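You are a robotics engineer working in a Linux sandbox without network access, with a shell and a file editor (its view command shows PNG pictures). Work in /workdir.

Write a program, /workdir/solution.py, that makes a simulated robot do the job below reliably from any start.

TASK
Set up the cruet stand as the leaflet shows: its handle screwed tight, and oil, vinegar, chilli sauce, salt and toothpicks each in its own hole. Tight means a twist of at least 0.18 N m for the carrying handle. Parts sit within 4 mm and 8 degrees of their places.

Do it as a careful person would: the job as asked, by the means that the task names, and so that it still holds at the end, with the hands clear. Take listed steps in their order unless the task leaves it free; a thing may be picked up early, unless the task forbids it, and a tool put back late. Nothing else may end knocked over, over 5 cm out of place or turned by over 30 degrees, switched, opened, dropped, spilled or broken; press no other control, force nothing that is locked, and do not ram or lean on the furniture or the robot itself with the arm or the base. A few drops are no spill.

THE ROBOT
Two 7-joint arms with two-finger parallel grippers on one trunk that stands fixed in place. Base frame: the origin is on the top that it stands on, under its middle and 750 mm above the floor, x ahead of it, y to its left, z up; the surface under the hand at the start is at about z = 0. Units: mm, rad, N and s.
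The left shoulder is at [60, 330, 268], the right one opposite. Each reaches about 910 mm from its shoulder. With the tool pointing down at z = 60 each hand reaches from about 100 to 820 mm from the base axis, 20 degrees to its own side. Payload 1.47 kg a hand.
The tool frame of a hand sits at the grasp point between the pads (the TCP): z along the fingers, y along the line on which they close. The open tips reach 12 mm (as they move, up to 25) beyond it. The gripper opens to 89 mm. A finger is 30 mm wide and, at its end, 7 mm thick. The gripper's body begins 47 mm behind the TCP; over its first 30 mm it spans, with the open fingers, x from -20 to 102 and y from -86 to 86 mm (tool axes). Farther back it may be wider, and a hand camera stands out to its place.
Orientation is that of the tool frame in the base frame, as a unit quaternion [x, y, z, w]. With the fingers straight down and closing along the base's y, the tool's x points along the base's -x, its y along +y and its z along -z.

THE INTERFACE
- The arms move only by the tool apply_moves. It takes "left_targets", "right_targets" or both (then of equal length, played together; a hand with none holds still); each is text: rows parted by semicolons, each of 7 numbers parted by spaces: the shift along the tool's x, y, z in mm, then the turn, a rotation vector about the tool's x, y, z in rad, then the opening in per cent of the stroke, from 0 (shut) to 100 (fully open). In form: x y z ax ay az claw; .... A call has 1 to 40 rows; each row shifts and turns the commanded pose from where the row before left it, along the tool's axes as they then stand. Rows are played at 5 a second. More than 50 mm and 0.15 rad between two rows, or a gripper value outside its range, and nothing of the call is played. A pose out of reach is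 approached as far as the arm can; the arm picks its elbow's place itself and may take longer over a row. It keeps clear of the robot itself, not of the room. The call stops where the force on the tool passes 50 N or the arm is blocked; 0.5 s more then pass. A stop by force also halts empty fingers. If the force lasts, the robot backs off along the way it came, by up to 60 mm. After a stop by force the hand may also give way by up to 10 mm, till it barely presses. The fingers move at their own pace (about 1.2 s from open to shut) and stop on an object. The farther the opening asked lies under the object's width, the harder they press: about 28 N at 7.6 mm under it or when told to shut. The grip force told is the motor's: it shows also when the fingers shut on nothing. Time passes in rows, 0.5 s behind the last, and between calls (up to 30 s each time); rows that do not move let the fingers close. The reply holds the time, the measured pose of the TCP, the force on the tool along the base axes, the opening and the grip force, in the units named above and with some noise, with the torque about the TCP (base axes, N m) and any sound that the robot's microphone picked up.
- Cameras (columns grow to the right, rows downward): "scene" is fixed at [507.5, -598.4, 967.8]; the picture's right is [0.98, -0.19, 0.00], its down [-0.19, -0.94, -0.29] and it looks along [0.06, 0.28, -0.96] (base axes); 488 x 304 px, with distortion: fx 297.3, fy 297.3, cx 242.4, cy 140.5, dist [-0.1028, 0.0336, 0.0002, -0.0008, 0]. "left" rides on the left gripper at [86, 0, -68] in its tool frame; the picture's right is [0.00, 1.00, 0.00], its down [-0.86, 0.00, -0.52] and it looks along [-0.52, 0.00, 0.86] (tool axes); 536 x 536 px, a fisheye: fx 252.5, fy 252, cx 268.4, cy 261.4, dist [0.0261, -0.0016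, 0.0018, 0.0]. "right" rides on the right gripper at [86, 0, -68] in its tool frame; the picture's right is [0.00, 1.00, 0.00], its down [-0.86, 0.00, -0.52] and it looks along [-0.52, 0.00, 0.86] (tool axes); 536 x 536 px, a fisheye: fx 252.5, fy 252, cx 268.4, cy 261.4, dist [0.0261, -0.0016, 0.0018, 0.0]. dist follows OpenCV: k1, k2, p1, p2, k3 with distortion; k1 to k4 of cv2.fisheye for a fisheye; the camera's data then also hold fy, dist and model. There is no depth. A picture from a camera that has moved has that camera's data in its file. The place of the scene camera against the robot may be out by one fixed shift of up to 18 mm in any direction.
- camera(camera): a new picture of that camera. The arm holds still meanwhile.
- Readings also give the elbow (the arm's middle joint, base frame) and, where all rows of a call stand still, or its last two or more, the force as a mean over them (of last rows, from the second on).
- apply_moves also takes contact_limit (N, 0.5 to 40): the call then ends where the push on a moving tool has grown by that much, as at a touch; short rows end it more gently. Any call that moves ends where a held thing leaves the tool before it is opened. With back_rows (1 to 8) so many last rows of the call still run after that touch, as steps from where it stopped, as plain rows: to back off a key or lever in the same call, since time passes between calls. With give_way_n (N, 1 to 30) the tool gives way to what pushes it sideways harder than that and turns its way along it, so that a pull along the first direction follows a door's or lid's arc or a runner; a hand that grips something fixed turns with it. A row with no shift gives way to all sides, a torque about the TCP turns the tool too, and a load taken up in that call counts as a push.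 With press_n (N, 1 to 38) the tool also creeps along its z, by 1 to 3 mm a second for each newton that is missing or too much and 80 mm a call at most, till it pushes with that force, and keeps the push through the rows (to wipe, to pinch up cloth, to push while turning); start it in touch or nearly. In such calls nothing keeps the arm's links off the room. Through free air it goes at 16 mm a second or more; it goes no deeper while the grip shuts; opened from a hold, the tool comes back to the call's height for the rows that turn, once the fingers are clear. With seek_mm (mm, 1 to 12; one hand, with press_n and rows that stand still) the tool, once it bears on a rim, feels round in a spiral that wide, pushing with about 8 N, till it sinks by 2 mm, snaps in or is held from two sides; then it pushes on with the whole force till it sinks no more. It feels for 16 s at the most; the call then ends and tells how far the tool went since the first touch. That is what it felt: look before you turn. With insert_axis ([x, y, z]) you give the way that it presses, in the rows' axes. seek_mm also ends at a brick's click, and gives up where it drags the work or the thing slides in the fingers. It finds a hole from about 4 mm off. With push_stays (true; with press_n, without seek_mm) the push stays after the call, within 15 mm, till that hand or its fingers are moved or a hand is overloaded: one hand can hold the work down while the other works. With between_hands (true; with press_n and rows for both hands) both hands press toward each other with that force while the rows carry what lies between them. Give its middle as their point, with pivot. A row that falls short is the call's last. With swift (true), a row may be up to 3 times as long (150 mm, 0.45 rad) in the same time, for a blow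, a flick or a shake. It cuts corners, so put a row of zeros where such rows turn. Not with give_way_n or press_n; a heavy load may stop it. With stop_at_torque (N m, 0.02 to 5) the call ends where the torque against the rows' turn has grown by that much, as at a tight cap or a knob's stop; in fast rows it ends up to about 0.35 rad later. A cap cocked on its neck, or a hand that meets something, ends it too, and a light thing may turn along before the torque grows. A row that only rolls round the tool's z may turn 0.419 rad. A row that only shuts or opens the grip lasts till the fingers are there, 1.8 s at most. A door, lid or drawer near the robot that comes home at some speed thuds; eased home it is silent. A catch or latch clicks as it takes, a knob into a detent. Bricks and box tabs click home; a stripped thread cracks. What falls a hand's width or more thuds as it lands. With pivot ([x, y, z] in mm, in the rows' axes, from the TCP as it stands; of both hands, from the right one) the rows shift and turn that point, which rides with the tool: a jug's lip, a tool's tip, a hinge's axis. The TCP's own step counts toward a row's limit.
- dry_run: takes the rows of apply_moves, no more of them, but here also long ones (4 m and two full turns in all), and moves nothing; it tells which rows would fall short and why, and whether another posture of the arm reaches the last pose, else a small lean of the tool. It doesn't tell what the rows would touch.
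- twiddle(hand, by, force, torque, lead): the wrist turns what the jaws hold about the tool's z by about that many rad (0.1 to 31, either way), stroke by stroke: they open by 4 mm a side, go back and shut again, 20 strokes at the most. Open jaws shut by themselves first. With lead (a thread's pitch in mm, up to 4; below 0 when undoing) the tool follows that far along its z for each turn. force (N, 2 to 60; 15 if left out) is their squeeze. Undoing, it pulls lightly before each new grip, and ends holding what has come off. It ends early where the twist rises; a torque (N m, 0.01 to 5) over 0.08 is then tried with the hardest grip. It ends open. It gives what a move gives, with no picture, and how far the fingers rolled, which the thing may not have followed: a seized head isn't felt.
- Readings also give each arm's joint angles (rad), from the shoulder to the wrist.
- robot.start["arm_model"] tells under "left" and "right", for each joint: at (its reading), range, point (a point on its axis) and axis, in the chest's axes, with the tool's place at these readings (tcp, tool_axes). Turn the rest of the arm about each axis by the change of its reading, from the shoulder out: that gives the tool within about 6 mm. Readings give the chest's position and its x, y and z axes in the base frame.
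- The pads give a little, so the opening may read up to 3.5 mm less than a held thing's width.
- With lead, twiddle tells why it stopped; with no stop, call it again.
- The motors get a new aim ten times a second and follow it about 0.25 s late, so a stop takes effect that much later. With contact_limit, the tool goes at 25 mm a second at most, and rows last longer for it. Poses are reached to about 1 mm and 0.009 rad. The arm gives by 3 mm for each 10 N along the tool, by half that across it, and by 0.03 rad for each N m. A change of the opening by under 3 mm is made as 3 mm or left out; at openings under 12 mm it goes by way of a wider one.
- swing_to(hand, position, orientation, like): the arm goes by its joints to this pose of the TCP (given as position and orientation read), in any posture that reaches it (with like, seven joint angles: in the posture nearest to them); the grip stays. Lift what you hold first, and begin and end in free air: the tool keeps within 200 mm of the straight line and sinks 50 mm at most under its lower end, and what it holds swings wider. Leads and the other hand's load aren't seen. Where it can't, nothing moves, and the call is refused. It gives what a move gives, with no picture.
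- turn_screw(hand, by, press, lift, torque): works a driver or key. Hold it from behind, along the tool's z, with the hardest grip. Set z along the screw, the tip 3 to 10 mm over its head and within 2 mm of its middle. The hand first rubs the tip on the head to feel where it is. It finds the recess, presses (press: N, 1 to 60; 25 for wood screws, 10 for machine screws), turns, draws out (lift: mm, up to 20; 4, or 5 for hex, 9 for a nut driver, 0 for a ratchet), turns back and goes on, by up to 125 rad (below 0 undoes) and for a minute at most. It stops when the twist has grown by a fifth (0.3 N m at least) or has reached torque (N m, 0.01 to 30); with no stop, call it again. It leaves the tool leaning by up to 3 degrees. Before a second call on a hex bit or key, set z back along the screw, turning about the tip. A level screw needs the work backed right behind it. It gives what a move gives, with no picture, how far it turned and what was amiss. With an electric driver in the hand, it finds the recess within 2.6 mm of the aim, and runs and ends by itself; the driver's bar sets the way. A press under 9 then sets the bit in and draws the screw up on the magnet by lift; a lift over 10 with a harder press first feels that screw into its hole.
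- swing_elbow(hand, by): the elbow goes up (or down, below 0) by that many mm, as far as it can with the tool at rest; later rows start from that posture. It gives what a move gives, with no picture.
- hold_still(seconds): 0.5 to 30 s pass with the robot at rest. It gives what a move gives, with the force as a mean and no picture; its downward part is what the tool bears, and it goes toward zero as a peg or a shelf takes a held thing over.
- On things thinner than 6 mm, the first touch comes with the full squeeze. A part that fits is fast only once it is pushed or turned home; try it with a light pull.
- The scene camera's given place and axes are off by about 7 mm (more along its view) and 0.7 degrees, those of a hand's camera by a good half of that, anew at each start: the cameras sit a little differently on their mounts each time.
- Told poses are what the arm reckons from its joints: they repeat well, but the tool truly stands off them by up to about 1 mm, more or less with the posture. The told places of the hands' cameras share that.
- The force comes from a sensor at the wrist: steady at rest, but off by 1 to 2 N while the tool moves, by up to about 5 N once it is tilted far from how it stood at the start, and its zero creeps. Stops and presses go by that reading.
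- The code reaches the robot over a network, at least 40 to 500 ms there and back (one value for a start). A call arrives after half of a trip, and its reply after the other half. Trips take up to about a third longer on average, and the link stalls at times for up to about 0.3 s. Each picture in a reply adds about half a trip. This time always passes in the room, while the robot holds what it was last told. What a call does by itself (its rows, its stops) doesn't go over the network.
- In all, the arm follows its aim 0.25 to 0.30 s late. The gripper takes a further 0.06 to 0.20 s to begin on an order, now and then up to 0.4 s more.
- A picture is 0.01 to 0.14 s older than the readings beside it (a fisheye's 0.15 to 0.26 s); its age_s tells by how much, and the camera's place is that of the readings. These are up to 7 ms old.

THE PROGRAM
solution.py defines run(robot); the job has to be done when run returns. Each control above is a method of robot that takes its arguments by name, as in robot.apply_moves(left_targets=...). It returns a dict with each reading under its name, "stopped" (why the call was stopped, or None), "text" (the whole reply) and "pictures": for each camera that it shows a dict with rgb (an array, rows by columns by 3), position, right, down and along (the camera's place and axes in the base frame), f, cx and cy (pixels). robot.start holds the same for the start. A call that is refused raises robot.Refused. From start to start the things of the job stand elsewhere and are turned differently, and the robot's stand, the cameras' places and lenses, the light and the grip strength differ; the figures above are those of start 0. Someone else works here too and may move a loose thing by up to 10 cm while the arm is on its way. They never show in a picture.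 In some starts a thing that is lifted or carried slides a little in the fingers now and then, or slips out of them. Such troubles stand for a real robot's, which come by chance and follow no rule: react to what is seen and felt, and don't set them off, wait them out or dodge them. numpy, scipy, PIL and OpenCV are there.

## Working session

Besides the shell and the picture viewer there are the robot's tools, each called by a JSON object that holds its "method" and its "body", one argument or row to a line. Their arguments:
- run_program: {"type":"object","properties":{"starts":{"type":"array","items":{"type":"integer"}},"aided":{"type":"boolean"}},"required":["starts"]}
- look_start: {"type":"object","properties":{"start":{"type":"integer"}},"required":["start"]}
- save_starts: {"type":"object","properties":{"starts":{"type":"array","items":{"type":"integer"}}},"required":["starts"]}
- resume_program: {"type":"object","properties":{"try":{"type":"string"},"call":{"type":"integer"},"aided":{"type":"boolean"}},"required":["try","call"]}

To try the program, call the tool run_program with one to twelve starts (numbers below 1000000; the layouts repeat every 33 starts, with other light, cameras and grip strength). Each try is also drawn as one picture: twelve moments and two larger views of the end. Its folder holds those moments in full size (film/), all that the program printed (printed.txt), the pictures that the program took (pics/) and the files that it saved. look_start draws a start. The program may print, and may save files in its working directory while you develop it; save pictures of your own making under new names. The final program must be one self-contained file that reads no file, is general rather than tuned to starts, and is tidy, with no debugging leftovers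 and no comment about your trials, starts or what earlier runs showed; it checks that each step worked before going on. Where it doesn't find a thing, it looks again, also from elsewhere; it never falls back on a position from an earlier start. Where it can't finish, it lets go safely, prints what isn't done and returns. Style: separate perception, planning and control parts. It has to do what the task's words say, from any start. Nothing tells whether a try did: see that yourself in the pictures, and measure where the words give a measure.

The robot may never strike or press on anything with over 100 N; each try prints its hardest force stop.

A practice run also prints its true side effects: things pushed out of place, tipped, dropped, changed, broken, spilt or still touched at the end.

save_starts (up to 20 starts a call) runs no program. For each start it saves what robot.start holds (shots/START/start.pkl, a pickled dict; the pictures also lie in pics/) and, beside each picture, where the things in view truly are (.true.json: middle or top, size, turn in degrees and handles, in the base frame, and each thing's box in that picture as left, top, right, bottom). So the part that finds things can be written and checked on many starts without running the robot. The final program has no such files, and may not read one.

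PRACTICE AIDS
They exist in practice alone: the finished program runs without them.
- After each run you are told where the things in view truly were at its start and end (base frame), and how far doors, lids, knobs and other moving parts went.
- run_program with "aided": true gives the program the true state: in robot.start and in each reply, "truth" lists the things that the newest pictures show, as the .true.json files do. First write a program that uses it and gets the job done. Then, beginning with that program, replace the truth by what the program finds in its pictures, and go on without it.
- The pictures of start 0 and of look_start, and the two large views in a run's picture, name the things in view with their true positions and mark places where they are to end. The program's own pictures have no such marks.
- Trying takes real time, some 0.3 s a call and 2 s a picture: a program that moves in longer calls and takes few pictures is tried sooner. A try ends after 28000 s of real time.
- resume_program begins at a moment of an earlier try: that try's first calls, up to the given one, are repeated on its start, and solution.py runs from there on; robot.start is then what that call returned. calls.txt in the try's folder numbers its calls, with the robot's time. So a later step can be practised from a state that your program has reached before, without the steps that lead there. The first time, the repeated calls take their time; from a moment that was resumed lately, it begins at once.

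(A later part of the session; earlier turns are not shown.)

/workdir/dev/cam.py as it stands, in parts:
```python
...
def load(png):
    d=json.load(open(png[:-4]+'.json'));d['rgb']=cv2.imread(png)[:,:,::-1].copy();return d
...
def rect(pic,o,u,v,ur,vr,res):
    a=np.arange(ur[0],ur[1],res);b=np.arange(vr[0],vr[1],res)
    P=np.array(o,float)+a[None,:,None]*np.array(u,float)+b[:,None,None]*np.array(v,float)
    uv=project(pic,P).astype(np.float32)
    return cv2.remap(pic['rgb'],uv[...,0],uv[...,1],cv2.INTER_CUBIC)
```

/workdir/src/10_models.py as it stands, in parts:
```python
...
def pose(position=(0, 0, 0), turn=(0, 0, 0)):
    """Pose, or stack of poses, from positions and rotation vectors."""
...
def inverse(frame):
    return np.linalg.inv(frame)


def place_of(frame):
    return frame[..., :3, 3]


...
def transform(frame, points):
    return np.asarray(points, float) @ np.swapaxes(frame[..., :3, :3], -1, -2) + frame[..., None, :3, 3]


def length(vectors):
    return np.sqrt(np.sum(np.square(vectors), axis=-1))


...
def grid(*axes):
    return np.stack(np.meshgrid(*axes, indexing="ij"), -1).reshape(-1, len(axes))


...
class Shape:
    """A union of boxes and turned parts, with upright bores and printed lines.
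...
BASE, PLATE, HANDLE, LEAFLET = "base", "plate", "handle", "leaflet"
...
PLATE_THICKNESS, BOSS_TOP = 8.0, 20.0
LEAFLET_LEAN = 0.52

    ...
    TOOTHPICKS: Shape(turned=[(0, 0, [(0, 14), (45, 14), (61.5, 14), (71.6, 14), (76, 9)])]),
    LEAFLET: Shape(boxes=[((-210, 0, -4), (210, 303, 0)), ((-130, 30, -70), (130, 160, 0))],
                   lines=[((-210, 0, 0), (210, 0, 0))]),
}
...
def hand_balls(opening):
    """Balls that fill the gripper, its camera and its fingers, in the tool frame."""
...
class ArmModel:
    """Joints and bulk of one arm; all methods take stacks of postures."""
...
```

```bash
cd /workdir; cat dev/base.py dev/cam.py dev/geo.py; cat solution.py
```

```text
import numpy as np, cv2, pickle, json
from scipy.spatial.transform import Rotation as Rot
np.set_printoptions(precision=2,suppress=True,linewidth=160)
CAM_P=np.array([86.,0,-68]); CAM_R=np.array([[0,-0.856,-0.517],[1,0,0],[0,-0.517,0.856]]) # columns right, down, along
def down(yaw,pitch=0):
    # yaw: direction (deg) in which camera looks; 
    R=Rot.from_euler('z',yaw,degrees=True).as_matrix()@np.diag([-1.,1,-1])
    return R@Rot.from_euler('y',pitch,degrees=True).as_matrix()
class Arm:
    def __init__(s,robot,hand):
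        s.r=robot;s.h=hand;s.upd(robot.start);s.claw=100
    def upd(s,rep):
        s.rep=rep
        if s.h+'_position' in rep:
            s.p=np.array(rep[s.h+'_position'],float);s.R=Rot.from_quat(rep[s.h+'_orientation']).as_matrix()
    def rows(s,p,R,step=40,astep=0.13,claw=None,p0=None,R0=None):
        p0=s.p if p0 is None else p0;R0=s.R if R0 is None else R0
        claw=s.claw if claw is None else claw
        rv=Rot.from_matrix(R0.T@R).as_rotvec();d=np.asarray(p,float)-p0
        n=max(1,int(np.ceil(max(np.linalg.norm(d)/step,np.linalg.norm(rv)/astep))))
        out=[];Rc=R0
        for i in range(n):
            out.append(list(Rc.T@d/n)+list(rv/n)+[claw]);Rc=Rc@Rot.from_rotvec(rv/n).as_matrix()
        return out
    def play(s,rows,**k):
        for i in range(0,len(rows),40):
            rep=s.r.apply_moves(**{s.h+'_targets':';'.join(' '.join(f'{v:.5f}' for v in r) for r in rows[i:i+40])},**k)
            s.upd(rep)
            if rep['stopped']: print('STOP',rep['stopped']);break
        return rep
    def go(s,p,R=None,step=40,astep=.13,**k):
        R=s.R if R is None else R
        rep=s.play(s.rows(p,R,step,astep),**k)
        print('go',np.array(p),'->',s.p,'ang',round(np.degrees(Rot.from_matrix(s.R.T@R).magnitude()),2),'F',rep[s.h+'_ft_force'],'q',rep[s.h+'_joint angles'],'t',rep['clock'])
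        return rep
    def grip(s,claw):
        s.claw=claw
        rep=s.play([[0]*6+[claw]])
        print('grip',claw,rep[s.h+'_width'],rep[s.h+'_grip_force']);return rep
    def look(s,name=None):
        rep=s.r.camera(camera=s.h);s.upd(rep)
        if name: pickle.dump(rep,open(name+'.pkl','wb'))
        return rep
    def view(s,target,dist,yaw,pitch):
        R=down(yaw,pitch);al=R@CAM_R[:,2]
        return np.asarray(target,float)-dist*al-R@CAM_P,R
def truth(rep):
    t=rep['truth']
    return t
import numpy as np, cv2, pickle, json
def load(png):
    d=json.load(open(png[:-4]+'.json'));d['rgb']=cv2.imread(png)[:,:,::-1].copy();return d
def axes(pic):
    M=np.array([pic['right'],pic['down'],pic['along']],float);u,_,v=np.linalg.svd(M);return u@v
def project(pic,P):
    P=np.asarray(P,float);c=(P-np.array(pic['position']))@axes(pic).T
    x,y,z=c[...,0],c[...,1],c[...,2];k=pic['dist']
    if pic['model']=='fisheye':
        r=np.hypot(x,y)+1e-9;t=np.arctan2(r,z);t2=t*t
        s=t*(1+t2*(k[0]+t2*(k[1]+t2*(k[2]+t2*k[3]))))/r;u,v=x*s,y*s
    else:
        x=x/z;y=y/z;r2=x*x+y*y;s=1+r2*(k[0]+r2*(k[1]+r2*k[4]))
        u=x*s+2*k[2]*x*y+k[3]*(r2+2*x*x);v=y*s+k[2]*(r2+2*y*y)+2*k[3]*x*y
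    return np.stack([pic['f']*u+pic['cx'],pic['fy']*v+pic['cy']],-1)
def rect(pic,o,u,v,ur,vr,res):
    a=np.arange(ur[0],ur[1],res);b=np.arange(vr[0],vr[1],res)
    P=np.array(o,float)+a[None,:,None]*np.array(u,float)+b[:,None,None]*np.array(v,float)
    uv=project(pic,P).astype(np.float32)
    return cv2.remap(pic['rgb'],uv[...,0],uv[...,1],cv2.INTER_CUBIC)
"""dev tool: bundle adjustment with free dimensions"""
import sys;sys.path.insert(0,'dev')
import numpy as np, cv2, pickle, json, glob
from scipy.spatial.transform import Rotation as Rot
from scipy.optimize import least_squares
from cam import *
np.set_printoptions(precision=2,suppress=True,linewidth=170)
D=dict(pl_t=8,pl_a=100,pl_b=60,big_x=52,big_y=23,big_r=23.5,sa_x=55,sa_y=33,sa_r=18,ch_y=37,ch_r=17.5,to_x=56,to_y=33,to_r=15,pin_x=92.5,pinh_r=3.8,boss_r=12,boss_z=20,bore_r=5.5,
 ba_a=100,ba_b=60,ba_t=10,w_in=88,w_out=99,w_b=55,w_z=41,post_r=9,post_z=40,stud_r=4,stud_z=74,pin_r=2.5,pin_z=49,bpin_x=93,
 so_r=13,so_z=18,rod_r=6,k0=76,k0r=9,k1=82,k_r=14,k2=104,k3r=9,k3=110,
 b_r=22,b_l0=24,b_l1=62,b_s0=74,b_s1=98,b_nr=8.5,b_c0=107,b_cr=10.5,b_h=125,
 c_r=16,c_l0=22,c_l1=48,c_s0=56,c_s1=75,c_nr=8.5,c_c0=81,c_cr=10.5,c_h=95,
 s_r=17,s_l0=39,s_l1=56,s_c=65,s_tr=12,s_h=70,
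 t_r=14,t_l0=42,t_l1=60,t_c=71,t_tr=9,t_h=76)
class O: pass
def shapes(Dd):
    d=O();d.__dict__.update(Dd)
    S={}
    S['cruet plate']=dict(boxes=[((-d.pl_a,-d.pl_b,0),(d.pl_a,d.pl_b,d.pl_t))],lathes=[(0,0,[(d.pl_t,d.boss_r),(d.boss_z,d.boss_r)])],
      bores=[(x,y,r,d.pl_t) for x,y,r in [(-d.big_x,d.big_y,d.big_r),(d.big_x,d.big_y,d.big_r),(-d.sa_x,-d.sa_y,d.sa_r),(0,-d.ch_y,d.ch_r),(d.to_x,-d.to_y,d.to_r),(-d.pin_x,0,d.pinh_r),(d.pin_x,0,d.pinh_r)]]+[(0,0,d.bore_r,d.boss_z)])
    S['cruet base']=dict(boxes=[((-d.ba_a,-d.ba_b,0),(d.ba_a,d.ba_b,d.ba_t)),((d.w_in,-d.w_b,d.ba_t),(d.w_out,d.w_b,d.w_z)),((-d.w_out,-d.w_b,d.ba_t),(-d.w_in,d.w_b,d.w_z))],
      lathes=[(0,0,[(d.ba_t,d.post_r),(d.post_z,d.post_r),(d.post_z,d.stud_r),(d.stud_z,d.stud_r)])]+[(s*d.bpin_x,0,[(d.w_z,d.pin_r),(d.pin_z,d.pin_r)]) for s in (-1,1)],bores=[])
    L=lambda p:dict(boxes=[],lathes=[(0,0,p)],bores=[])
    S['carrying handle']=L([(0,d.so_r),(d.so_z,d.so_r),(d.so_z,d.rod_r),(d.k0,d.rod_r),(d.k0,d.k0r),(d.k1,d.k_r),(d.k2,d.k_r),(d.k3,d.k3r)])
    S['olive oil cruet']=S['vinegar cruet']=L([(0,d.b_r),(d.b_l0,d.b_r),(d.b_l1,d.b_r),(d.b_s0,d.b_r),(d.b_s1,d.b_nr),(d.b_c0,d.b_nr),(d.b_c0,d.b_cr),(d.b_h,d.b_cr)])
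    S['chilli sauce cruet']=L([(0,d.c_r),(d.c_l0,d.c_r),(d.c_l1,d.c_r),(d.c_s0,d.c_r),(d.c_s1,d.c_nr),(d.c_c0,d.c_nr),(d.c_c0,d.c_cr),(d.c_h,d.c_cr)])
    S['salt shaker']=L([(0,d.s_r),(d.s_l0,d.s_r),(d.s_l1,d.s_r),(d.s_c,d.s_r),(d.s_h,d.s_tr)])
    S['toothpick holder']=L([(0,d.t_r),(d.t_l0,d.t_r),(d.t_l1,d.t_r),(d.t_c,d.t_r),(d.t_h,d.t_tr)])
    return S
def inside(s,P,eps=.3):
    x,y,z=P[...,0],P[...,1],P[...,2];m=np.zeros(x.shape,bool)
    for lo,hi in s['boxes']: m|=np.all((P>np.array(lo)+eps)&(P<np.array(hi)-eps),-1)
    for cx,cy,pr in s['lathes']:
        pr=np.array(pr); m|=(np.hypot(x-cx,y-cy)<np.interp(z,pr[:,0]+np.arange(len(pr))*1e-3,pr[:,1])-eps)&(z>pr[0,0]-eps)&(z<pr[-1,0]-eps)
    for cx,cy,r,zt in s['bores']: m&=np.hypot(x-cx,y-cy)>r+eps
    return m
def edges(s,eye):
    P=[];T=[]
    def line(a,b,n):
        t=(np.arange(n)[:,None]+1)/(n+1);P.append(a+t*(b-a));T.append(np.tile((b-a)/(np.linalg.norm(b-a)+1e-9),(n,1)))
    def circ(cx,cy,z,r,n=28):
        a=np.arange(n)*2*np.pi/n;P.append(np.c_[cx+r*np.cos(a),cy+r*np.sin(a),z+0*a]);T.append(np.c_[-np.sin(a),np.cos(a),0*a])
    for lo,hi in s['boxes']:
        B=np.array([lo,hi],float)
        for ax in range(3):
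            for i in (0,1):
                for j in (0,1):
                    a=B[0].copy();a[(ax+1)%3]=B[i,(ax+1)%3];a[(ax+2)%3]=B[j,(ax+2)%3];b=a.copy();b[ax]=B[1,ax]
                    line(a,b,[24 if B[1,0]-B[0,0]>50 else 2,20,4][ax])
    for cx,cy,pr in s['lathes']:
        for z,r in pr: circ(cx,cy,z,r,24)
        for (z0,r0),(z1,r1) in zip(pr,pr[1:]):
            if z1-z0<1e-6: continue
            k=(r1-r0)/(z1-z0);e=eye-[cx,cy,z0];ph=np.arctan2(e[1],e[0]);c=(r0+k*e[2])/np.hypot(e[0],e[1])
            for sg in (-1,1):
                a=ph+sg*np.arccos(np.clip(c,-1,1));u=np.array([np.cos(a),np.sin(a)])
                line(np.r_[[cx,cy]+r0*u,z0],np.r_[[cx,cy]+r1*u,z1],6)
                if abs(c)>.9: T[-1]=T[-1]*np.nan
    for cx,cy,r,zt in s['bores']: circ(cx,cy,zt,r,36 if r>10 else 12)
    return np.vstack(P),np.vstack(T)
def pose(n,v):
    if n=='carrying handle':
        R=Rot.from_euler('z',v[2],degrees=True).as_matrix()@Rot.from_euler('y',90-.65,degrees=True).as_matrix();return R,np.array([v[0],v[1],13.6])-55*R[:,2]
    return Rot.from_euler('z',v[2] if n in('cruet base','cruet plate') else 0,degrees=True).as_matrix(),np.array([v[0],v[1],0.])
def fix(pic,c,w=None):
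    A=axes(pic);q=dict(pic);q['position']=np.array(pic['position'])+A.T@c[:3];A=Rot.from_rotvec(np.radians(c[3:6])).as_matrix()@A
    if w is not None: q['position']=q['position']+w[:3];A=A@Rot.from_rotvec(np.radians(w[3:])).as_matrix()
    q['right'],q['down'],q['along']=A;q['f']=pic['f']*(1+c[6]/100);q['fy']=pic['fy']*(1+c[6]/100);q['cx']=pic['cx']+c[7];q['cy']=pic['cy']+c[8];return q
MASK=np.zeros((536,536),np.uint8);cv2.circle(MASK,(268,261),270,255,-1)
for sg in (1,-1): cv2.fillPoly(MASK,[np.int32([[268+sg*x,y] for x,y in [(-135,303),(-105,303),(-85,345),(-105,430),(0,440),(0,540),(-270,540),(-270,400),(-190,375)]])],0)
def match(pic,S,poses,rng):
    out=[]
    im=pic.setdefault('_im',cv2.GaussianBlur((pic['rgb'].astype(np.float32)/255)**GAM,(0,0),.6))
    eye=np.array(pic['position'])
    for n,(R,t) in poses.items():
        P,T=edges(S[n],R.T@(eye-t));W=P@R.T+t;ok=np.isfinite(T[:,0]);T=np.nan_to_num(T)
        uv=project(pic,W);d=project(pic,W+T@R.T*.5)-uv;l=np.linalg.norm(d,axis=1);nn=np.c_[-d[:,1],d[:,0]]/(l[:,None]+1e-9)
        dist=np.linalg.norm(W-eye,axis=1)
        ok&=(l*2>.4*pic['f']/dist)&(uv>8).all(1)&(uv<528).all(1)&(dist<330)
        ok[ok]&=MASK[uv[ok,1].astype(int),uv[ok,0].astype(int)]>0
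        idx=np.flatnonzero(ok)
        if len(idx)<10: continue
        ray=W[idx,None]+((eye-W[idx])/dist[idx,None])[:,None]*np.r_[np.arange(1,20,1.),np.arange(20,200,4)][None,:,None]
        hid=np.zeros(len(idx),bool)
        for m,(R2,t2) in poses.items(): hid|=inside(S[m],(ray-t2)@R2).any(1)
        idx=idx[~hid]
        if len(idx)<10: continue
        s=np.arange(-rng-1,rng+1.01,.25);pr=0
        for o in (-1,0,1):
            q=(uv[idx,None]+o*np.c_[nn[idx,1],-nn[idx,0]][:,None]+s[None,:,None]*nn[idx,None]).astype(np.float32)
            pr=pr+cv2.remap(im,q[...,0],q[...,1],cv2.INTER_CUBIC)/3
        g=np.linalg.norm(pr[:,4:]-pr[:,:-4],axis=2);s=s[2:-2]
        pk=(g[:,1:-1]>=g[:,2:])&(g[:,1:-1]>g[:,:-2]);sc=g[:,1:-1]*pk*np.exp(-.5*(s[1:-1]/rng*1.5)**2)
        k=sc.argmax(1)+1;i=np.arange(len(k));a,b,c=g[i,k-1],g[i,k],g[i,k+1]
        off=s[k]+.25*.5*(a-c)/(a-2*b+c-1e-9);mean=np.linalg.norm(pr.mean(1),axis=1)
        good=(sc.max(1)>0)&(b>.04*mean+.004)
        out.append((n,idx[good],(uv[idx]+off[:,None]*nn[idx])[good],nn[idx][good]))
    return out
GAM=2.2
def load_run(dirs,hand):
    return [load(f) for d in dirs for f in sorted(glob.glob(f'runs/{d}/pics/*_{hand}.png'))[1:]]
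def tru(s): return {t['name']:np.array(t['centre'][:2]+[t['yaw']],float) for t in json.load(open(f'shots/{s}/pics/000_scene.true.json'))['things'] if t['name']!='leaflet'}
def solve(runs,Dd,free,rngs,intr=1e-3,vs=1e-3):
    for rng in rngs:
        S=shapes(Dd);M=[]
        for ri,r in enumerate(runs):
            ps={n:pose(n,v) for n,v in r['v'].items()}
            for pi,p in enumerate(r['pics']):
                q=fix(p,r['c'],r['w'][pi]);m=match(q,S,ps,rng);p['_im']=q['_im'];M.append((ri,pi,m))
        x0=np.concatenate([[Dd[k] for k in free]]+[np.r_[r['c'],np.concatenate(list(r['v'].values())),r['w'].ravel()] for r in runs])
        lay={};i=len(free)
        for ri,r in enumerate(runs):
            lay[ri,'c']=i;i+=9
            for n in r['v']: lay[ri,n]=i;i+=3
            for pi in range(len(r['pics'])): lay[ri,pi]=i;i+=6
        H=np.zeros((i,i));g=np.zeros(i);res=[]
        Sd=[shapes({**Dd,k:Dd[k]+.05}) for k in free];dep={n:[j for j,s in enumerate(Sd) if s[n]!=S[n]] for n in S}
        for ri,pi,m in M:
            r=runs[ri];p=r['pics'][pi];q=fix(p,r['c'],r['w'][pi])
            for n,idx,tg,nn in m:
                R,t=pose(n,r['v'][n]);eye=R.T@(q['position']-t);P=edges(S[n],eye)[0][idx];W=P@R.T+t
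                f=lambda q,W:((project(q,W)-tg)*nn).sum(1)
                e=f(q,W);J=[];cols=[]
                for j in dep[n]: J.append((f(q,edges(Sd[j][n],eye)[0][idx]@R.T+t)-e)/.05);cols.append(j)
                for j in range(9): J.append((f(fix(p,r['c']+np.eye(9)[j]*.01,r['w'][pi]),W)-e)/.01);cols.append(lay[ri,'c']+j)
                for j in range(6): J.append((f(fix(p,r['c'],r['w'][pi]+np.eye(6)[j]*.01),W)-e)/.01);cols.append(lay[ri,pi]+j)
                for j in range(3):
                    R2,t2=pose(n,r['v'][n]+np.eye(3)[j]*.01);J.append((f(q,P@R2.T+t2)-e)/.01);cols.append(lay[ri,n]+j)
                J=np.array(J).T;w=1/(1+(e/(rng*.3))**2)**2;H[np.ix_(cols,cols)]+=J.T@(w[:,None]*J);g[cols]+=J.T@(w*e);res.append(e)
        pr=np.ones(len(x0))*.3;mu=x0.copy()
        for ri,r in enumerate(runs):
            k=lay[ri,'c'];pr[k:k+9]=1/np.array([5,5,5,.5,.5,.5,intr,intr*3,intr*3])**2;mu[k:k+9]=0
            for pi in range(len(r['pics'])): k=lay[ri,pi];pr[k:k+6]=1/(vs*np.array([1,1,1,.1,.1,.1]))**2;mu[k:k+6]=0
        x=x0-np.linalg.solve(H+np.diag(pr),g+pr*(x0-mu))
        for j,k in enumerate(free): Dd[k]=x[j]
        for ri,r in enumerate(runs):
            r['c']=x[lay[ri,'c']:][:9]
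            for n in r['v']: r['v'][n]=x[lay[ri,n]:][:3]
            for pi in range(len(r['pics'])): r['w'][pi]=x[lay[ri,pi]:][:6]
        e=np.concatenate(res);print(rng,len(e),'med',np.median(abs(e)).round(3),[r['c'] for r in runs],flush=True)
def draw(r,pi,Dd,z=3):
    q=fix(r['pics'][pi],r['c'],r['w'][pi]);S=shapes(Dd);ps={n:pose(n,v) for n,v in r['v'].items()}
    im=cv2.resize((255*(q['rgb'][:,:,::-1]/255)**.7).astype(np.uint8),None,fx=z,fy=z,interpolation=cv2.INTER_CUBIC)
    for n,idx,tg,nn in match(q,S,ps,2):
        R,t=ps[n];uv=project(q,edges(S[n],R.T@(q['position']-t))[0][idx]@R.T+t)
        for a in uv: cv2.circle(im,tuple(np.int32((a+.5)*z-.5+.5)),1,(0,255,0),-1)
    return im
if __name__=='__main__':
    runs=[dict(pics=load_run(['004_start1','005_start1'],'left'),v=tru(1)),dict(pics=load_run(['006_start38'],'right')[:-3],v=tru(38))]
    runs[1]['pics']=[p for i,p in enumerate(runs[1]['pics']) if i not in(3,4,5,6)]
    runs[0]['pics']=[p for i,p in enumerate(runs[0]['pics']) if i not in(7,8,9,10,12,13,14,15,16,17)]
    for r in runs: r['c']=np.zeros(9);r['w']=np.zeros((len(r['pics']),6))
    solve(runs,D,[],[10,10,8,8,6,6,5,4])
    solve(runs,D,list(D),[4,4,3,3,3,2,2,2],vs=.5)
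    print({k:round(float(v),1) for k,v in D.items()})
    for r,s in zip(runs,(1,38)):
        print({n[:9]:(v-tru(s)[n]).round(1).tolist() for n,v in r['v'].items()});print(r['w'].std(0))
    for r in runs:
        for p in r['pics']: p.pop('_im',None)
    pickle.dump((runs,D),open('tmp/geo.pkl','wb'))
import numpy as np, cv2, pickle, json
from scipy.spatial.transform import Rotation as Rot
np.set_printoptions(precision=2,suppress=True,linewidth=160)
CAM_P=np.array([86.,0,-68]); CAM_R=np.array([[0,-0.856,-0.517],[1,0,0],[0,-0.517,0.856]]) # columns right, down, along
def down(yaw,pitch=0):
    # yaw: direction (deg) in which camera looks; 
    R=Rot.from_euler('z',yaw,degrees=True).as_matrix()@np.diag([-1.,1,-1])
    return R@Rot.from_euler('y',pitch,degrees=True).as_matrix()
class Arm:
    def __init__(s,robot,hand):
        s.r=robot;s.h=hand;s.upd(robot.start);s.claw=100
    def upd(s,rep):
        s.rep=rep
        if s.h+'_position' in rep:
            s.p=np.array(rep[s.h+'_position'],float);s.R=Rot.from_quat(rep[s.h+'_orientation']).as_matrix()
    def rows(s,p,R,step=40,astep=0.13,claw=None,p0=None,R0=None):
        p0=s.p if p0 is None else p0;R0=s.R if R0 is None else R0
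        claw=s.claw if claw is None else claw
        rv=Rot.from_matrix(R0.T@R).as_rotvec();d=np.asarray(p,float)-p0
        n=max(1,int(np.ceil(max(np.linalg.norm(d)/step,np.linalg.norm(rv)/astep))))
        out=[];Rc=R0
        for i in range(n):
            out.append(list(Rc.T@d/n)+list(rv/n)+[claw]);Rc=Rc@Rot.from_rotvec(rv/n).as_matrix()
        return out
    def play(s,rows,**k):
        for i in range(0,len(rows),40):
            rep=s.r.apply_moves(**{s.h+'_targets':';'.join(' '.join(f'{v:.5f}' for v in r) for r in rows[i:i+40])},**k)
            s.upd(rep)
            if rep['stopped']: print('STOP',rep['stopped']);break
        return rep
    def go(s,p,R=None,step=40,astep=.13,**k):
        R=s.R if R is None else R
        rep=s.play(s.rows(p,R,step,astep),**k)
        print('go',np.array(p),'->',s.p,'ang',round(np.degrees(Rot.from_matrix(s.R.T@R).magnitude()),2),'F',rep[s.h+'_ft_force'],'q',rep[s.h+'_joint angles'],'t',rep['clock'])
        return rep
    def grip(s,claw):
        s.claw=claw
        rep=s.play([[0]*6+[claw]])
        print('grip',claw,rep[s.h+'_width'],rep[s.h+'_grip_force']);return rep
    def look(s,name=None):
        rep=s.r.camera(camera=s.h);s.upd(rep)
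        if name: pickle.dump(rep,open(name+'.pkl','wb'))
        return rep
    def view(s,target,dist,yaw,pitch):
        R=down(yaw,pitch);al=R@CAM_R[:,2]
        return np.asarray(target,float)-dist*al-R@CAM_P,R
def truth(rep):
    t=rep['truth']
    return t
import numpy as np,cv2
from scipy.spatial.transform import Rotation as Rot
def fk(model,q,chest=np.array([0,0,268.])):
    R=np.eye(3);t=np.zeros(3);P=[];A=[]
    for p,a,d in zip(np.array(model['point']),np.array(model['axis']),np.array(q)-model['at']):
        a=a/np.linalg.norm(a)
        P.append(R@p+t);A.append(R@a);Ri=Rot.from_rotvec(a*d).as_matrix();t=t+R@(p-Ri@p);R=R@Ri
    return np.array(P)+chest,np.array(A),R@np.array(model['tcp'])+t+chest,R@np.array(model['tool_axes']).T
def swing(a,p,R,like=None):
    k={} if like is None else dict(like=[float(v) for v in like])
    try: rep=a.r.swing_to(hand=a.h,position=[float(v) for v in p],orientation=Rot.from_matrix(R).as_quat().tolist(),**k);a.upd(rep)
    except a.r.Refused as e: print('refused',e);return
    print('swing',a.h,like,a.p,rep[a.h+'_joint angles'],rep['clock'])
def run(robot):
    A={h:Arm(robot,h) for h in ('left','right')}
    M=robot.start['arm_model']
    pickle.dump(robot.start,open('start.pkl','wb'))
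    def toq(h,q):
        P,Ax,p,R=fk(M[h],q); swing(A[h],p,R,q)
    for h,s in (('left',1),('right',-1)):
        a=A[h]; a.go([a.p[0],a.p[1],430]); 
    for h,s in (('left',1),('right',-1)):
        A[h].go([420,330*s,430])
    k=0
    for h,o,s in (('right','left',-1),('left','right',1)):
        l=A[o]
        def shot():
            nonlocal k
            r=l.play([[0]*6+[100]]*2); r=dict(r); r['pictures']=l.look()['pictures']; r['h']=h
            pickle.dump(r,open(f'v{k:02d}.pkl','wb'));k+=1
        toq(h,[0,-.4,0,1.7,0,1.2,0])
        p,R=l.view([230,330*s,480],480,90*s,-59); swing(l,p,R); shot()
        toq(h,[0,-.4,1.57*-1,1.7,0,1.2,0]); shot()
        toq(h,[-1.57,-.4,0,1.7,0,1.2,0]); shot()
        toq(h,[-1.57,-.4,1.57,1.7,1.57,1.2,0]); shot()
        toq(h,[0,-.4,0,1.7,0,1.2,0])
        p,R=l.view([440,330*s,420],300,90*s,-59); swing(l,p,R)
        a=A[h]
        swing(a,[440,330*s,340],down(90*s),[0,-.4,0,1.7,0,1.2,-.8]); shot()
        a.grip(28); shot(); swing(a,[440,330*s,340],down(180*s),[0,-.4,0,1.7,0,1.2,.8]); shot(); a.grip(100)
        swing(l,[420,-330*s,430],down(0),[0,-.4,0,1.7,0,1.2,-2.3])
```

View /workdir/start0/pics/000_scene.png

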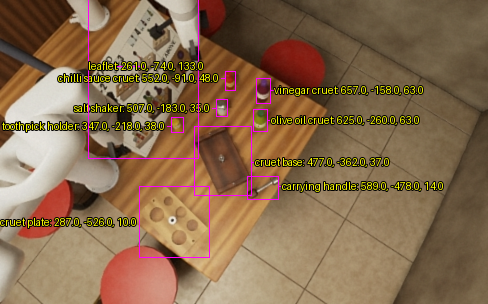

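```bash
cd /workdir; ls tmp runs/007_start38 runs/007_start38/pics | head -120; cat runs/007_start38/calls.txt | head -50; cat shots/1/pics/000_scene.true.json | head -60; cat shots/1/pics/000_left.json
```

```text
runs/007_start38:
calls.txt
film
film.png
pics
printed.txt
solution.py

runs/007_start38/pics:
000_left.json
000_left.png
000_right.json
000_right.png
000_scene.json
000_scene.png
022_right.json
022_right.png
028_right.json
028_right.png
035_right.json
035_right.png
037_right.json
037_right.png
038_scene.json
038_scene.png
041_right.json
041_right.png
042_scene.json
042_scene.png
045_right.json
045_right.png
049_right.json
049_right.png

tmp:
a.py
geo.pkl
geo2.pkl
m.png
m0.png
m1.png
m2.png
mont.py
tab.py
1 1.2 s apply_moves
2 4.0 s apply_moves
3 5.8 s apply_moves
4 6.7 s apply_moves
5 7.6 s apply_moves
6 8.5 s apply_moves
7 9.3 s apply_moves
8 10.2 s apply_moves
9 11.1 s apply_moves
10 12.0 s apply_moves
11 12.9 s apply_moves
12 13.8 s apply_moves
13 14.7 s apply_moves
14 15.6 s apply_moves
15 16.5 s apply_moves
16 17.4 s apply_moves
17 19.2 s apply_moves
18 20.1 s apply_moves
19 20.3 s camera
20 23.7 s apply_moves
21 25.4 s apply_moves
22 26.7 s apply_moves
23 28.3 s hold_still
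24 28.5 s camera
25 29.9 s apply_moves
26 33.9 s apply_moves
27 35.2 s apply_moves
28 36.1 s apply_moves
29 36.2 s camera
30 39.5 s apply_moves
31 39.7 s camera
32 39.9 s camera
33 41.3 s apply_moves
34 42.8 s apply_moves
35 42.9 s camera
36 43.1 s camera
37 44.6 s swing_to
38 47.5 s apply_moves
39 47.7 s camera
40 51.6 s apply_moves
41 53.3 s apply_moves
42 53.5 s camera
43 55.3 s apply_moves
44 56.9 s hold_still
{"time_s": 0.0, "things": [{"name": "cruet base", "centre": [510.0, 390.0, 37.0], "size": [200.0, 120.0, 74.0], "yaw": -37.0, "tilt": 0, "foot_top_z": [0.0, 74.0], "box": [193, 116, 265, 193]}, {"name": "cruet plate", "centre": [680.0, 254.0, 10.0], "size": [200.0, 120.0, 20.0], "yaw": -133.0, "tilt": 0, "foot_top_z": [0.0, 20.0], "box": [142, 173, 219, 251]}, {"name": "olive oil cruet", "centre": [304.0, 374.0, 63.0], "size": [45.0, 45.0, 125.0], "yaw": -42.0, "tilt": 0, "foot_top_z": [0.0, 125.0], "box": [218, 71, 233, 97]}, {"name": "vinegar cruet", "centre": [462.0, 262.0, 63.0], "size": [45.0, 45.0, 125.0], "yaw": 38.0, "tilt": 0, "foot_top_z": [0.0, 125.0], "box": [176, 123, 194, 146]}, {"name": "chilli sauce cruet", "centre": [430.0, 522.0, 48.0], "size": [33.0, 33.0, 95.0], "yaw": -154.0, "tilt": 0, "foot_top_z": [0.0, 95.0], "box": [268, 118, 280, 136]}, {"name": "salt shaker", "centre": [355.0, 501.0, 35.0], "size": [34.0, 34.0, 70.0], "yaw": -110.0, "tilt": 0, "foot_top_z": [0.0, 70.0], "box": [261, 94, 274, 112]}, {"name": "toothpick holder", "centre": [433.0, 623.0, 38.0], "size": [28.0, 28.0, 76.0], "yaw": 96.0, "tilt": 0, "foot_top_z": [0.0, 76.0], "box": [302, 121, 315, 137]}, {"name": "carrying handle", "centre": [380.0, 302.0, 14.0], "size": [28.0, 28.0, 110.0], "yaw": -155.0, "tilt": 90, "foot_top_z": [0.0, 28.0], "box": [192, 95, 213, 130]},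 {"name": "leaflet", "centre": [271.0, 88.0, 133.0], "size": [420.0, 193.0, 265.0], "yaw": 130.0, "tilt": 0, "foot_top_z": [0.0, 265.0], "box": [31, -16, 208, 141]}]}{"position": [171.2, 294.9, 393.0], "right": [-0.0023, 1.0, 0.0019], "down": [0.8539, 0.001, 0.5205], "along": [0.5205, 0.0027, -0.8539], "f": 252.5, "cx": 268.4, "cy": 261.4, "fy": 252.0, "dist": [0.0261, -0.0016, 0.0018, 0.0], "model": "fisheye", "age_s": 0.218}
```

```bash
cd /workdir; cat > dev/leaf0.py <<'E'
import sys;sys.path.insert(0,'dev')
from cam import *
ims=[]
for s in range(40):
  for c in ('scene',):
    p=load(f'shots/{s}/pics/000_{c}.png');t=[t for t in json.load(open(f'shots/{s}/pics/000_scene.true.json'))['things'] if t['name']=='leaflet'][0]
    a=np.radians(t['yaw']);u=np.array([np.cos(a),np.sin(a),0]);n=np.array([np.sin(a),-np.cos(a),0]);L=.5
    o=np.r_[t['centre'][:2],2]+96.5*n;v=-n*np.sin(L)+np.array([0,0,np.cos(L)])
    ims.append(rect(p,o,u,v,(-250,250),(-40,340),2.5)[::-1])
    print(s,t['centre'][:2],t['yaw'],end='; ')
cv2.imwrite('tmp/m.png',np.vstack([np.hstack(ims[i*8:i*8+8]) for i in range(5)])[:,:,::-1])
E
python3 dev/leaf0.py
```

```text
0 [261.0, -74.0] 56.0; 1 [271.0, 88.0] 130.0; 2 [307.0, 58.0] 132.0; 3 [201.0, -44.0] 44.0; 4 [229.0, -41.0] 39.0; 5 [256.0, -76.0] 61.0; 6 [215.0, 37.0] 137.0; 7 [289.0, -87.0] 41.0; 8 [253.0, -71.0] 51.0; 9 [325.0, 33.0] 132.0; 10 [257.0, 85.0] 118.0; 11 [293.0, 145.0] -177.0; 12 [349.0, 111.0] 135.0; 13 [311.0, -38.0] 43.0; 14 [215.0, -56.0] 45.0; 15 [302.0, 79.0] 132.0; 16 [284.0, -115.0] 37.0; 17 [204.0, -35.0] 45.0; 18 [308.0, 57.0] 130.0; 19 [227.0, -71.0] 46.0; 20 [298.0, 53.0] 124.0; 21 [276.0, -101.0] 43.0; 22 [294.0, -76.0] 45.0; 23 [280.0, 74.0] 143.0; 24 [277.0, 108.0] 146.0; 25 [202.0, -69.0] 39.0; 26 [289.0, -68.0] 47.0; 27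 [322.0, -44.0] 46.0; 28 [308.0, 39.0] 130.0; 29 [333.0, 146.0] 135.0; 30 [277.0, -76.0] 41.0; 31 [314.0, 43.0] 133.0; 32 [219.0, 38.0] 132.0; 33 [261.0, -74.0] 56.0; 34 [271.0, 88.0] 130.0; 35 [307.0, 58.0] 133.0; 36 [201.0, -44.0] 44.0; 37 [229.0, -41.0] 39.0; 38 [256.0, -76.0] 61.0; 39 [215.0, 37.0] 137.0; 
```

View /workdir/tmp/m.png

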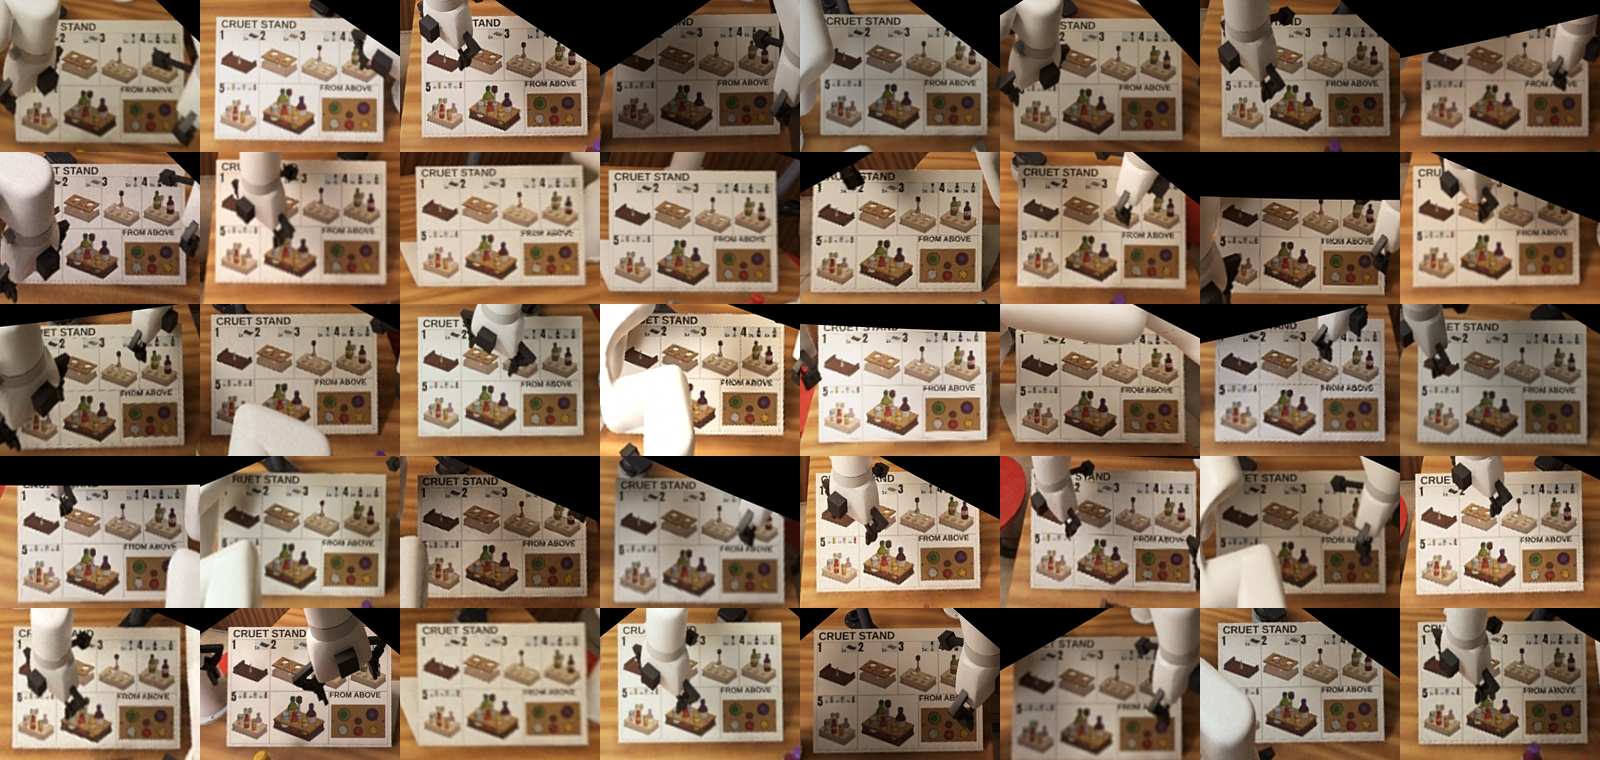

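```bash
cd /workdir; python3 - <<'E'
import re
s=open('src/10_models.py').read()
s=s.replace("LEAFLET_LEAN = 0.52","LEAFLET_LEAN = 0.5")
s=s.replace("""    LEAFLET: Shape(boxes=[((-210, 0, -4), (210, 303, 0)), ((-130, 30, -70), (130, 160, 0))],
                   lines=[((-210, 0, 0), (210, 0, 0))]),""","""    LEAFLET: Shape(boxes=[((-210, 0, -5), (210, 299, 0)), ((-150, 40, -110), (150, 170, 0))]),""")
open('src/10_models.py','w').write(s)
E
cat > src/20_perception.py <<'E'


# ======================================================================================
# PERCEPTION: from pictures to the poses of things
# ======================================================================================

class View:
    """One picture with its camera. Pixels that show the robot itself are left out."""

    def __init__(self, picture, robot_balls, mount_error=np.eye(4)):
        self.told = pose(picture["position"])
        axes = np.transpose([picture["right"], picture["down"], picture["along"]])
        self.told[:3, :3] = Rotation.from_matrix(axes).as_matrix()
        self.frame = self.told @ mount_error
        self.fisheye = picture.get("model") == "fisheye"
        self.distortion = picture["dist"]
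        self.focal = np.array([picture["f"], picture["fy"]])
        self.centre = np.array([picture["cx"], picture["cy"]])
        self.light = (np.asarray(picture["rgb"], np.float32) / 255) ** 2.2
        self.usable = self._usable(robot_balls)

    @property
    def eye(self):
        return place_of(self.frame)

    def _image_radius(self, angle):
        k = self.distortion
        if self.fisheye:
            return angle * np.polyval([k[3], k[2], k[1], k[0], 1], angle ** 2)
        slope = np.tan(np.minimum(angle, 1.1))
        return slope * np.polyval([k[4], k[1], k[0], 1], slope ** 2)

    def _usable(self, balls):
        rows, columns = self.light.shape[:2]
        flat = (grid(np.arange(0.5, rows, 2), np.arange(0.5, columns, 2))[:, ::-1] - self.centre) / self.focal
        angles = np.linspace(0, 1.5 if self.fisheye else 1.1, 100)
        angle = np.interp(length(flat), self._image_radius(angles), angles)
        rays = np.c_[flat * (np.sin(angle) / (length(flat) + 1e-9))[:, None], np.cos(angle)].astype(np.float32)
        centres = transform(inverse(self.frame), balls[:, :3])
        distance = length(centres)
        free = angle < 1.08
        for centre, far, radius in zip(centres, distance, balls[:, 3] + 2 + 0.01 * distance):
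            if far > 1.3 * radius and centre[2] > 0:
                free &= rays @ centre.astype(np.float32) < np.sqrt(far ** 2 - radius ** 2)
        free = free.reshape((rows + 1) // 2, -1).astype(np.uint8)
        free[[0, 1, -2, -1]] = free[:, [0, 1, -2, -1]] = 0
        return cv2.resize(free, (columns, rows), interpolation=cv2.INTER_NEAREST)

    def pixels(self, points, frame=None):
        local = (points - place_of(self.frame if frame is None else frame)) @ \
            (self.frame if frame is None else frame)[:3, :3]
        aside = length(local[..., :2]) + 1e-9
        scale = self._image_radius(np.minimum(np.arctan2(aside, local[..., 2]), 1.6)) / aside
        return self.centre + self.focal * local[..., :2] * scale[..., None]

    def read(self, image, pixels, smooth=cv2.INTER_LINEAR):
        """Values of an image at pixels given in any array shape; zero outside."""
        flat = pixels.reshape(-1, 2).astype(np.float32)
        padded = np.pad(flat, ((0, 1024 - len(flat) % 1024), (0, 0))).reshape(-1, 1024, 2)
        values = cv2.remap(image, padded, None, smooth).reshape((-1,) + image.shape[2:])
        return values[:len(flat)].reshape(pixels.shape[:-1] + image.shape[2:])

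    def shows(self, pixels):
        return self.read(self.usable, pixels, cv2.INTER_NEAREST) > 0
E
cat > dev/build.sh <<'E'
#!/bin/bash
# build.sh [dev files...]  -> solution.py ; always also tmp/lib.py (pure)
cd /workdir; cat src/*.py > tmp/lib.py; cat tmp/lib.py "$@" > solution.py
E
chmod +x dev/build.sh; cat src/*.py > tmp/lib.py
cat > dev/leaf1.py <<'E'
import sys;sys.path[:0]=['dev','tmp']
from lib import *
import pickle,json
def start(s): return pickle.load(open(f'shots/{s}/start.pkl','rb'))
def truths(s): return {t['name']:t for t in json.load(open(f'shots/{s}/pics/000_scene.true.json'))['things']}
def leaf_pose(t):
    a=np.radians(t['yaw']);return pose(np.r_[t['centre'][:2],0],a*Z)@pose((0,-96.5,2),(np.pi/2-.5)*X)
def balls(st):
    out=[]
    for h in('left','right'):
        m=ArmModel(st,h);q=np.array(st[h+'_joint angles']);b=hand_balls(st[h+'_width'])
        T=pose(st[h+'_position']);T[:3,:3]=Rotation.from_quat(st[h+'_orientation']).as_matrix()
        out+=[np.c_[m.centres(q),m.ball_radii],np.c_[transform(T,b[:,:3]),b[:,3]]]
    return np.vstack(out)
if __name__=='__main__':
  acc=[];ims=[]
  P=np.c_[grid(np.arange(-40,340,2.)+1,np.arange(-250,250,2.)+1)[:,::-1],np.zeros(190*250)]
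  for s in range(40):
    st=start(s);B=balls(st);L=leaf_pose(truths(s)['leaflet'])
    for c,p in st['pictures'].items():
        v=View(p,B)
        if s in(0,8): ims.append(cv2.resize(np.uint8(p['rgb'][:,:,::-1]*(.5+.5*v.usable[...,None])+np.array([80,0,0])*(1-v.usable[...,None])),(536,536)))
        e=transform(inverse(L),[v.eye])[0]
        if e[2]<100: continue
        px=v.pixels(transform(L,P));val=v.read(v.light,px)**(1/2.2);ok=v.shows(px)
        ins=ok&(abs(P[:,0])<200)&(P[:,1]>10)&(P[:,1]<280)
        if ins.sum()<8000: continue
        val=val/np.percentile(val[ins],70,axis=0);val[~ok]=np.nan;acc.append(val)
  M=np.nanmedian(acc,0).reshape(190,250,3)[::-1];print(len(acc));np.save('tmp/leafM.npy',M)
  a=np.vstack([np.hstack(ims[:3]),np.hstack(ims[3:])]);b=cv2.resize(np.uint8(np.clip(M[:,:,::-1]*220,0,255)),(536,407))
  a[536:536+407,:536]=b
  cv2.imwrite('tmp/m.png',a)
E
python3 dev/leaf1.py
```

```text
90
```

View /workdir/tmp/m.png

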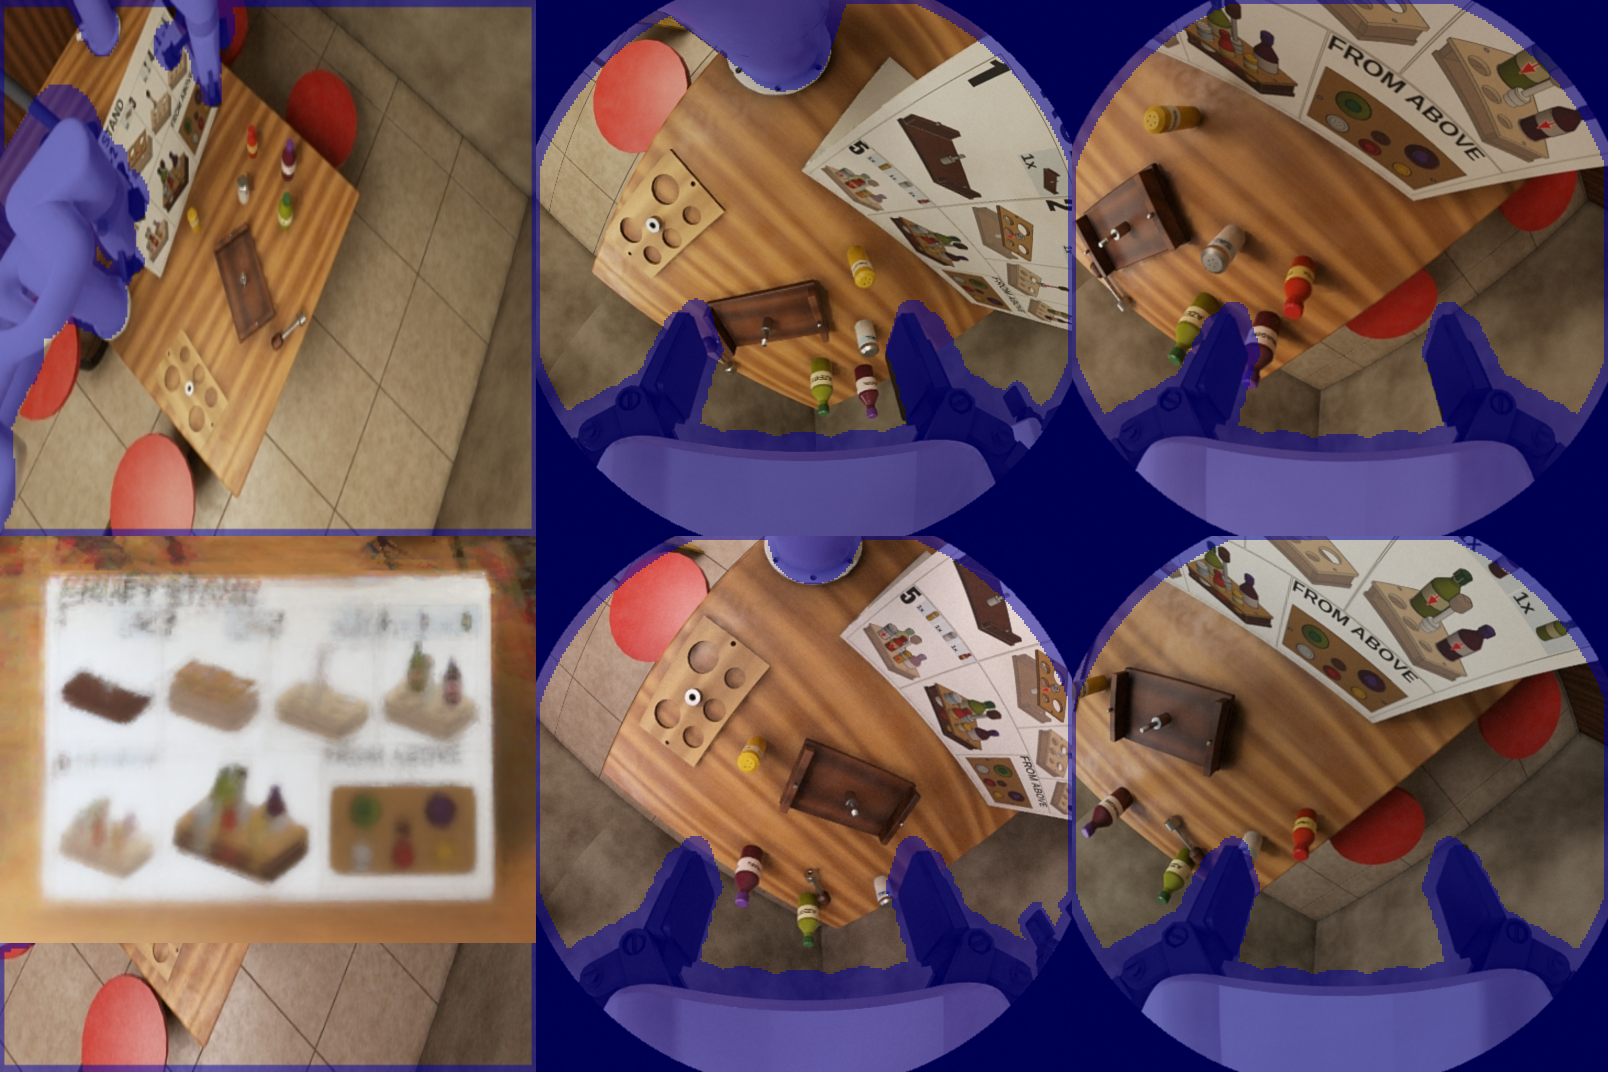

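```bash
cd /workdir; python3 - <<'E'
import numpy as np,cv2
M=np.load('tmp/leafM.npy')[...,2]  # rows top->down, y from 339..-39 ; x -249..249
for y in range(290,-20,-20):
    r=int((340-y)/2);row=''
    for x in range(-220,221,20):
        c=int((x+250)/2);v=np.nanmean(M[r-5:r+5,c-5:c+5]);d=int(np.clip(round((1.0-v)*11),0,9))
        if abs(x)==220 or y<0: d=8
        row+=' .:-=+*#%@'[d]
    print('"'+row+'",')
E
```

```text
"%.:---:----..:::.....:%",
"%.   .:...:....::...::%",
"%    ..   .:. .::.:.:.%",
"%            .. . =...%",
"% --   +*+:  ..  .*--.%",
"% #%#+.**#+.===:.=*+=.%",
"%  :+: :=*=.=+++:=*++:%",
"%        .   :=-..:=:.%",
"%.       ..   :::.::..%",
"%        #-.  :--==--.%",
"%  :    -#=+: +@@%%%%-%",
"% :+-. +*%##+.+%%@%%%-%",
"% =++- +#%%#%-+#%@%@%-%",
"%  :=:  .=#%+ =**####-%",
"%         .-....:::::-%",
"%%%%%%%%%%%%%%%%%%%%%%%",
```

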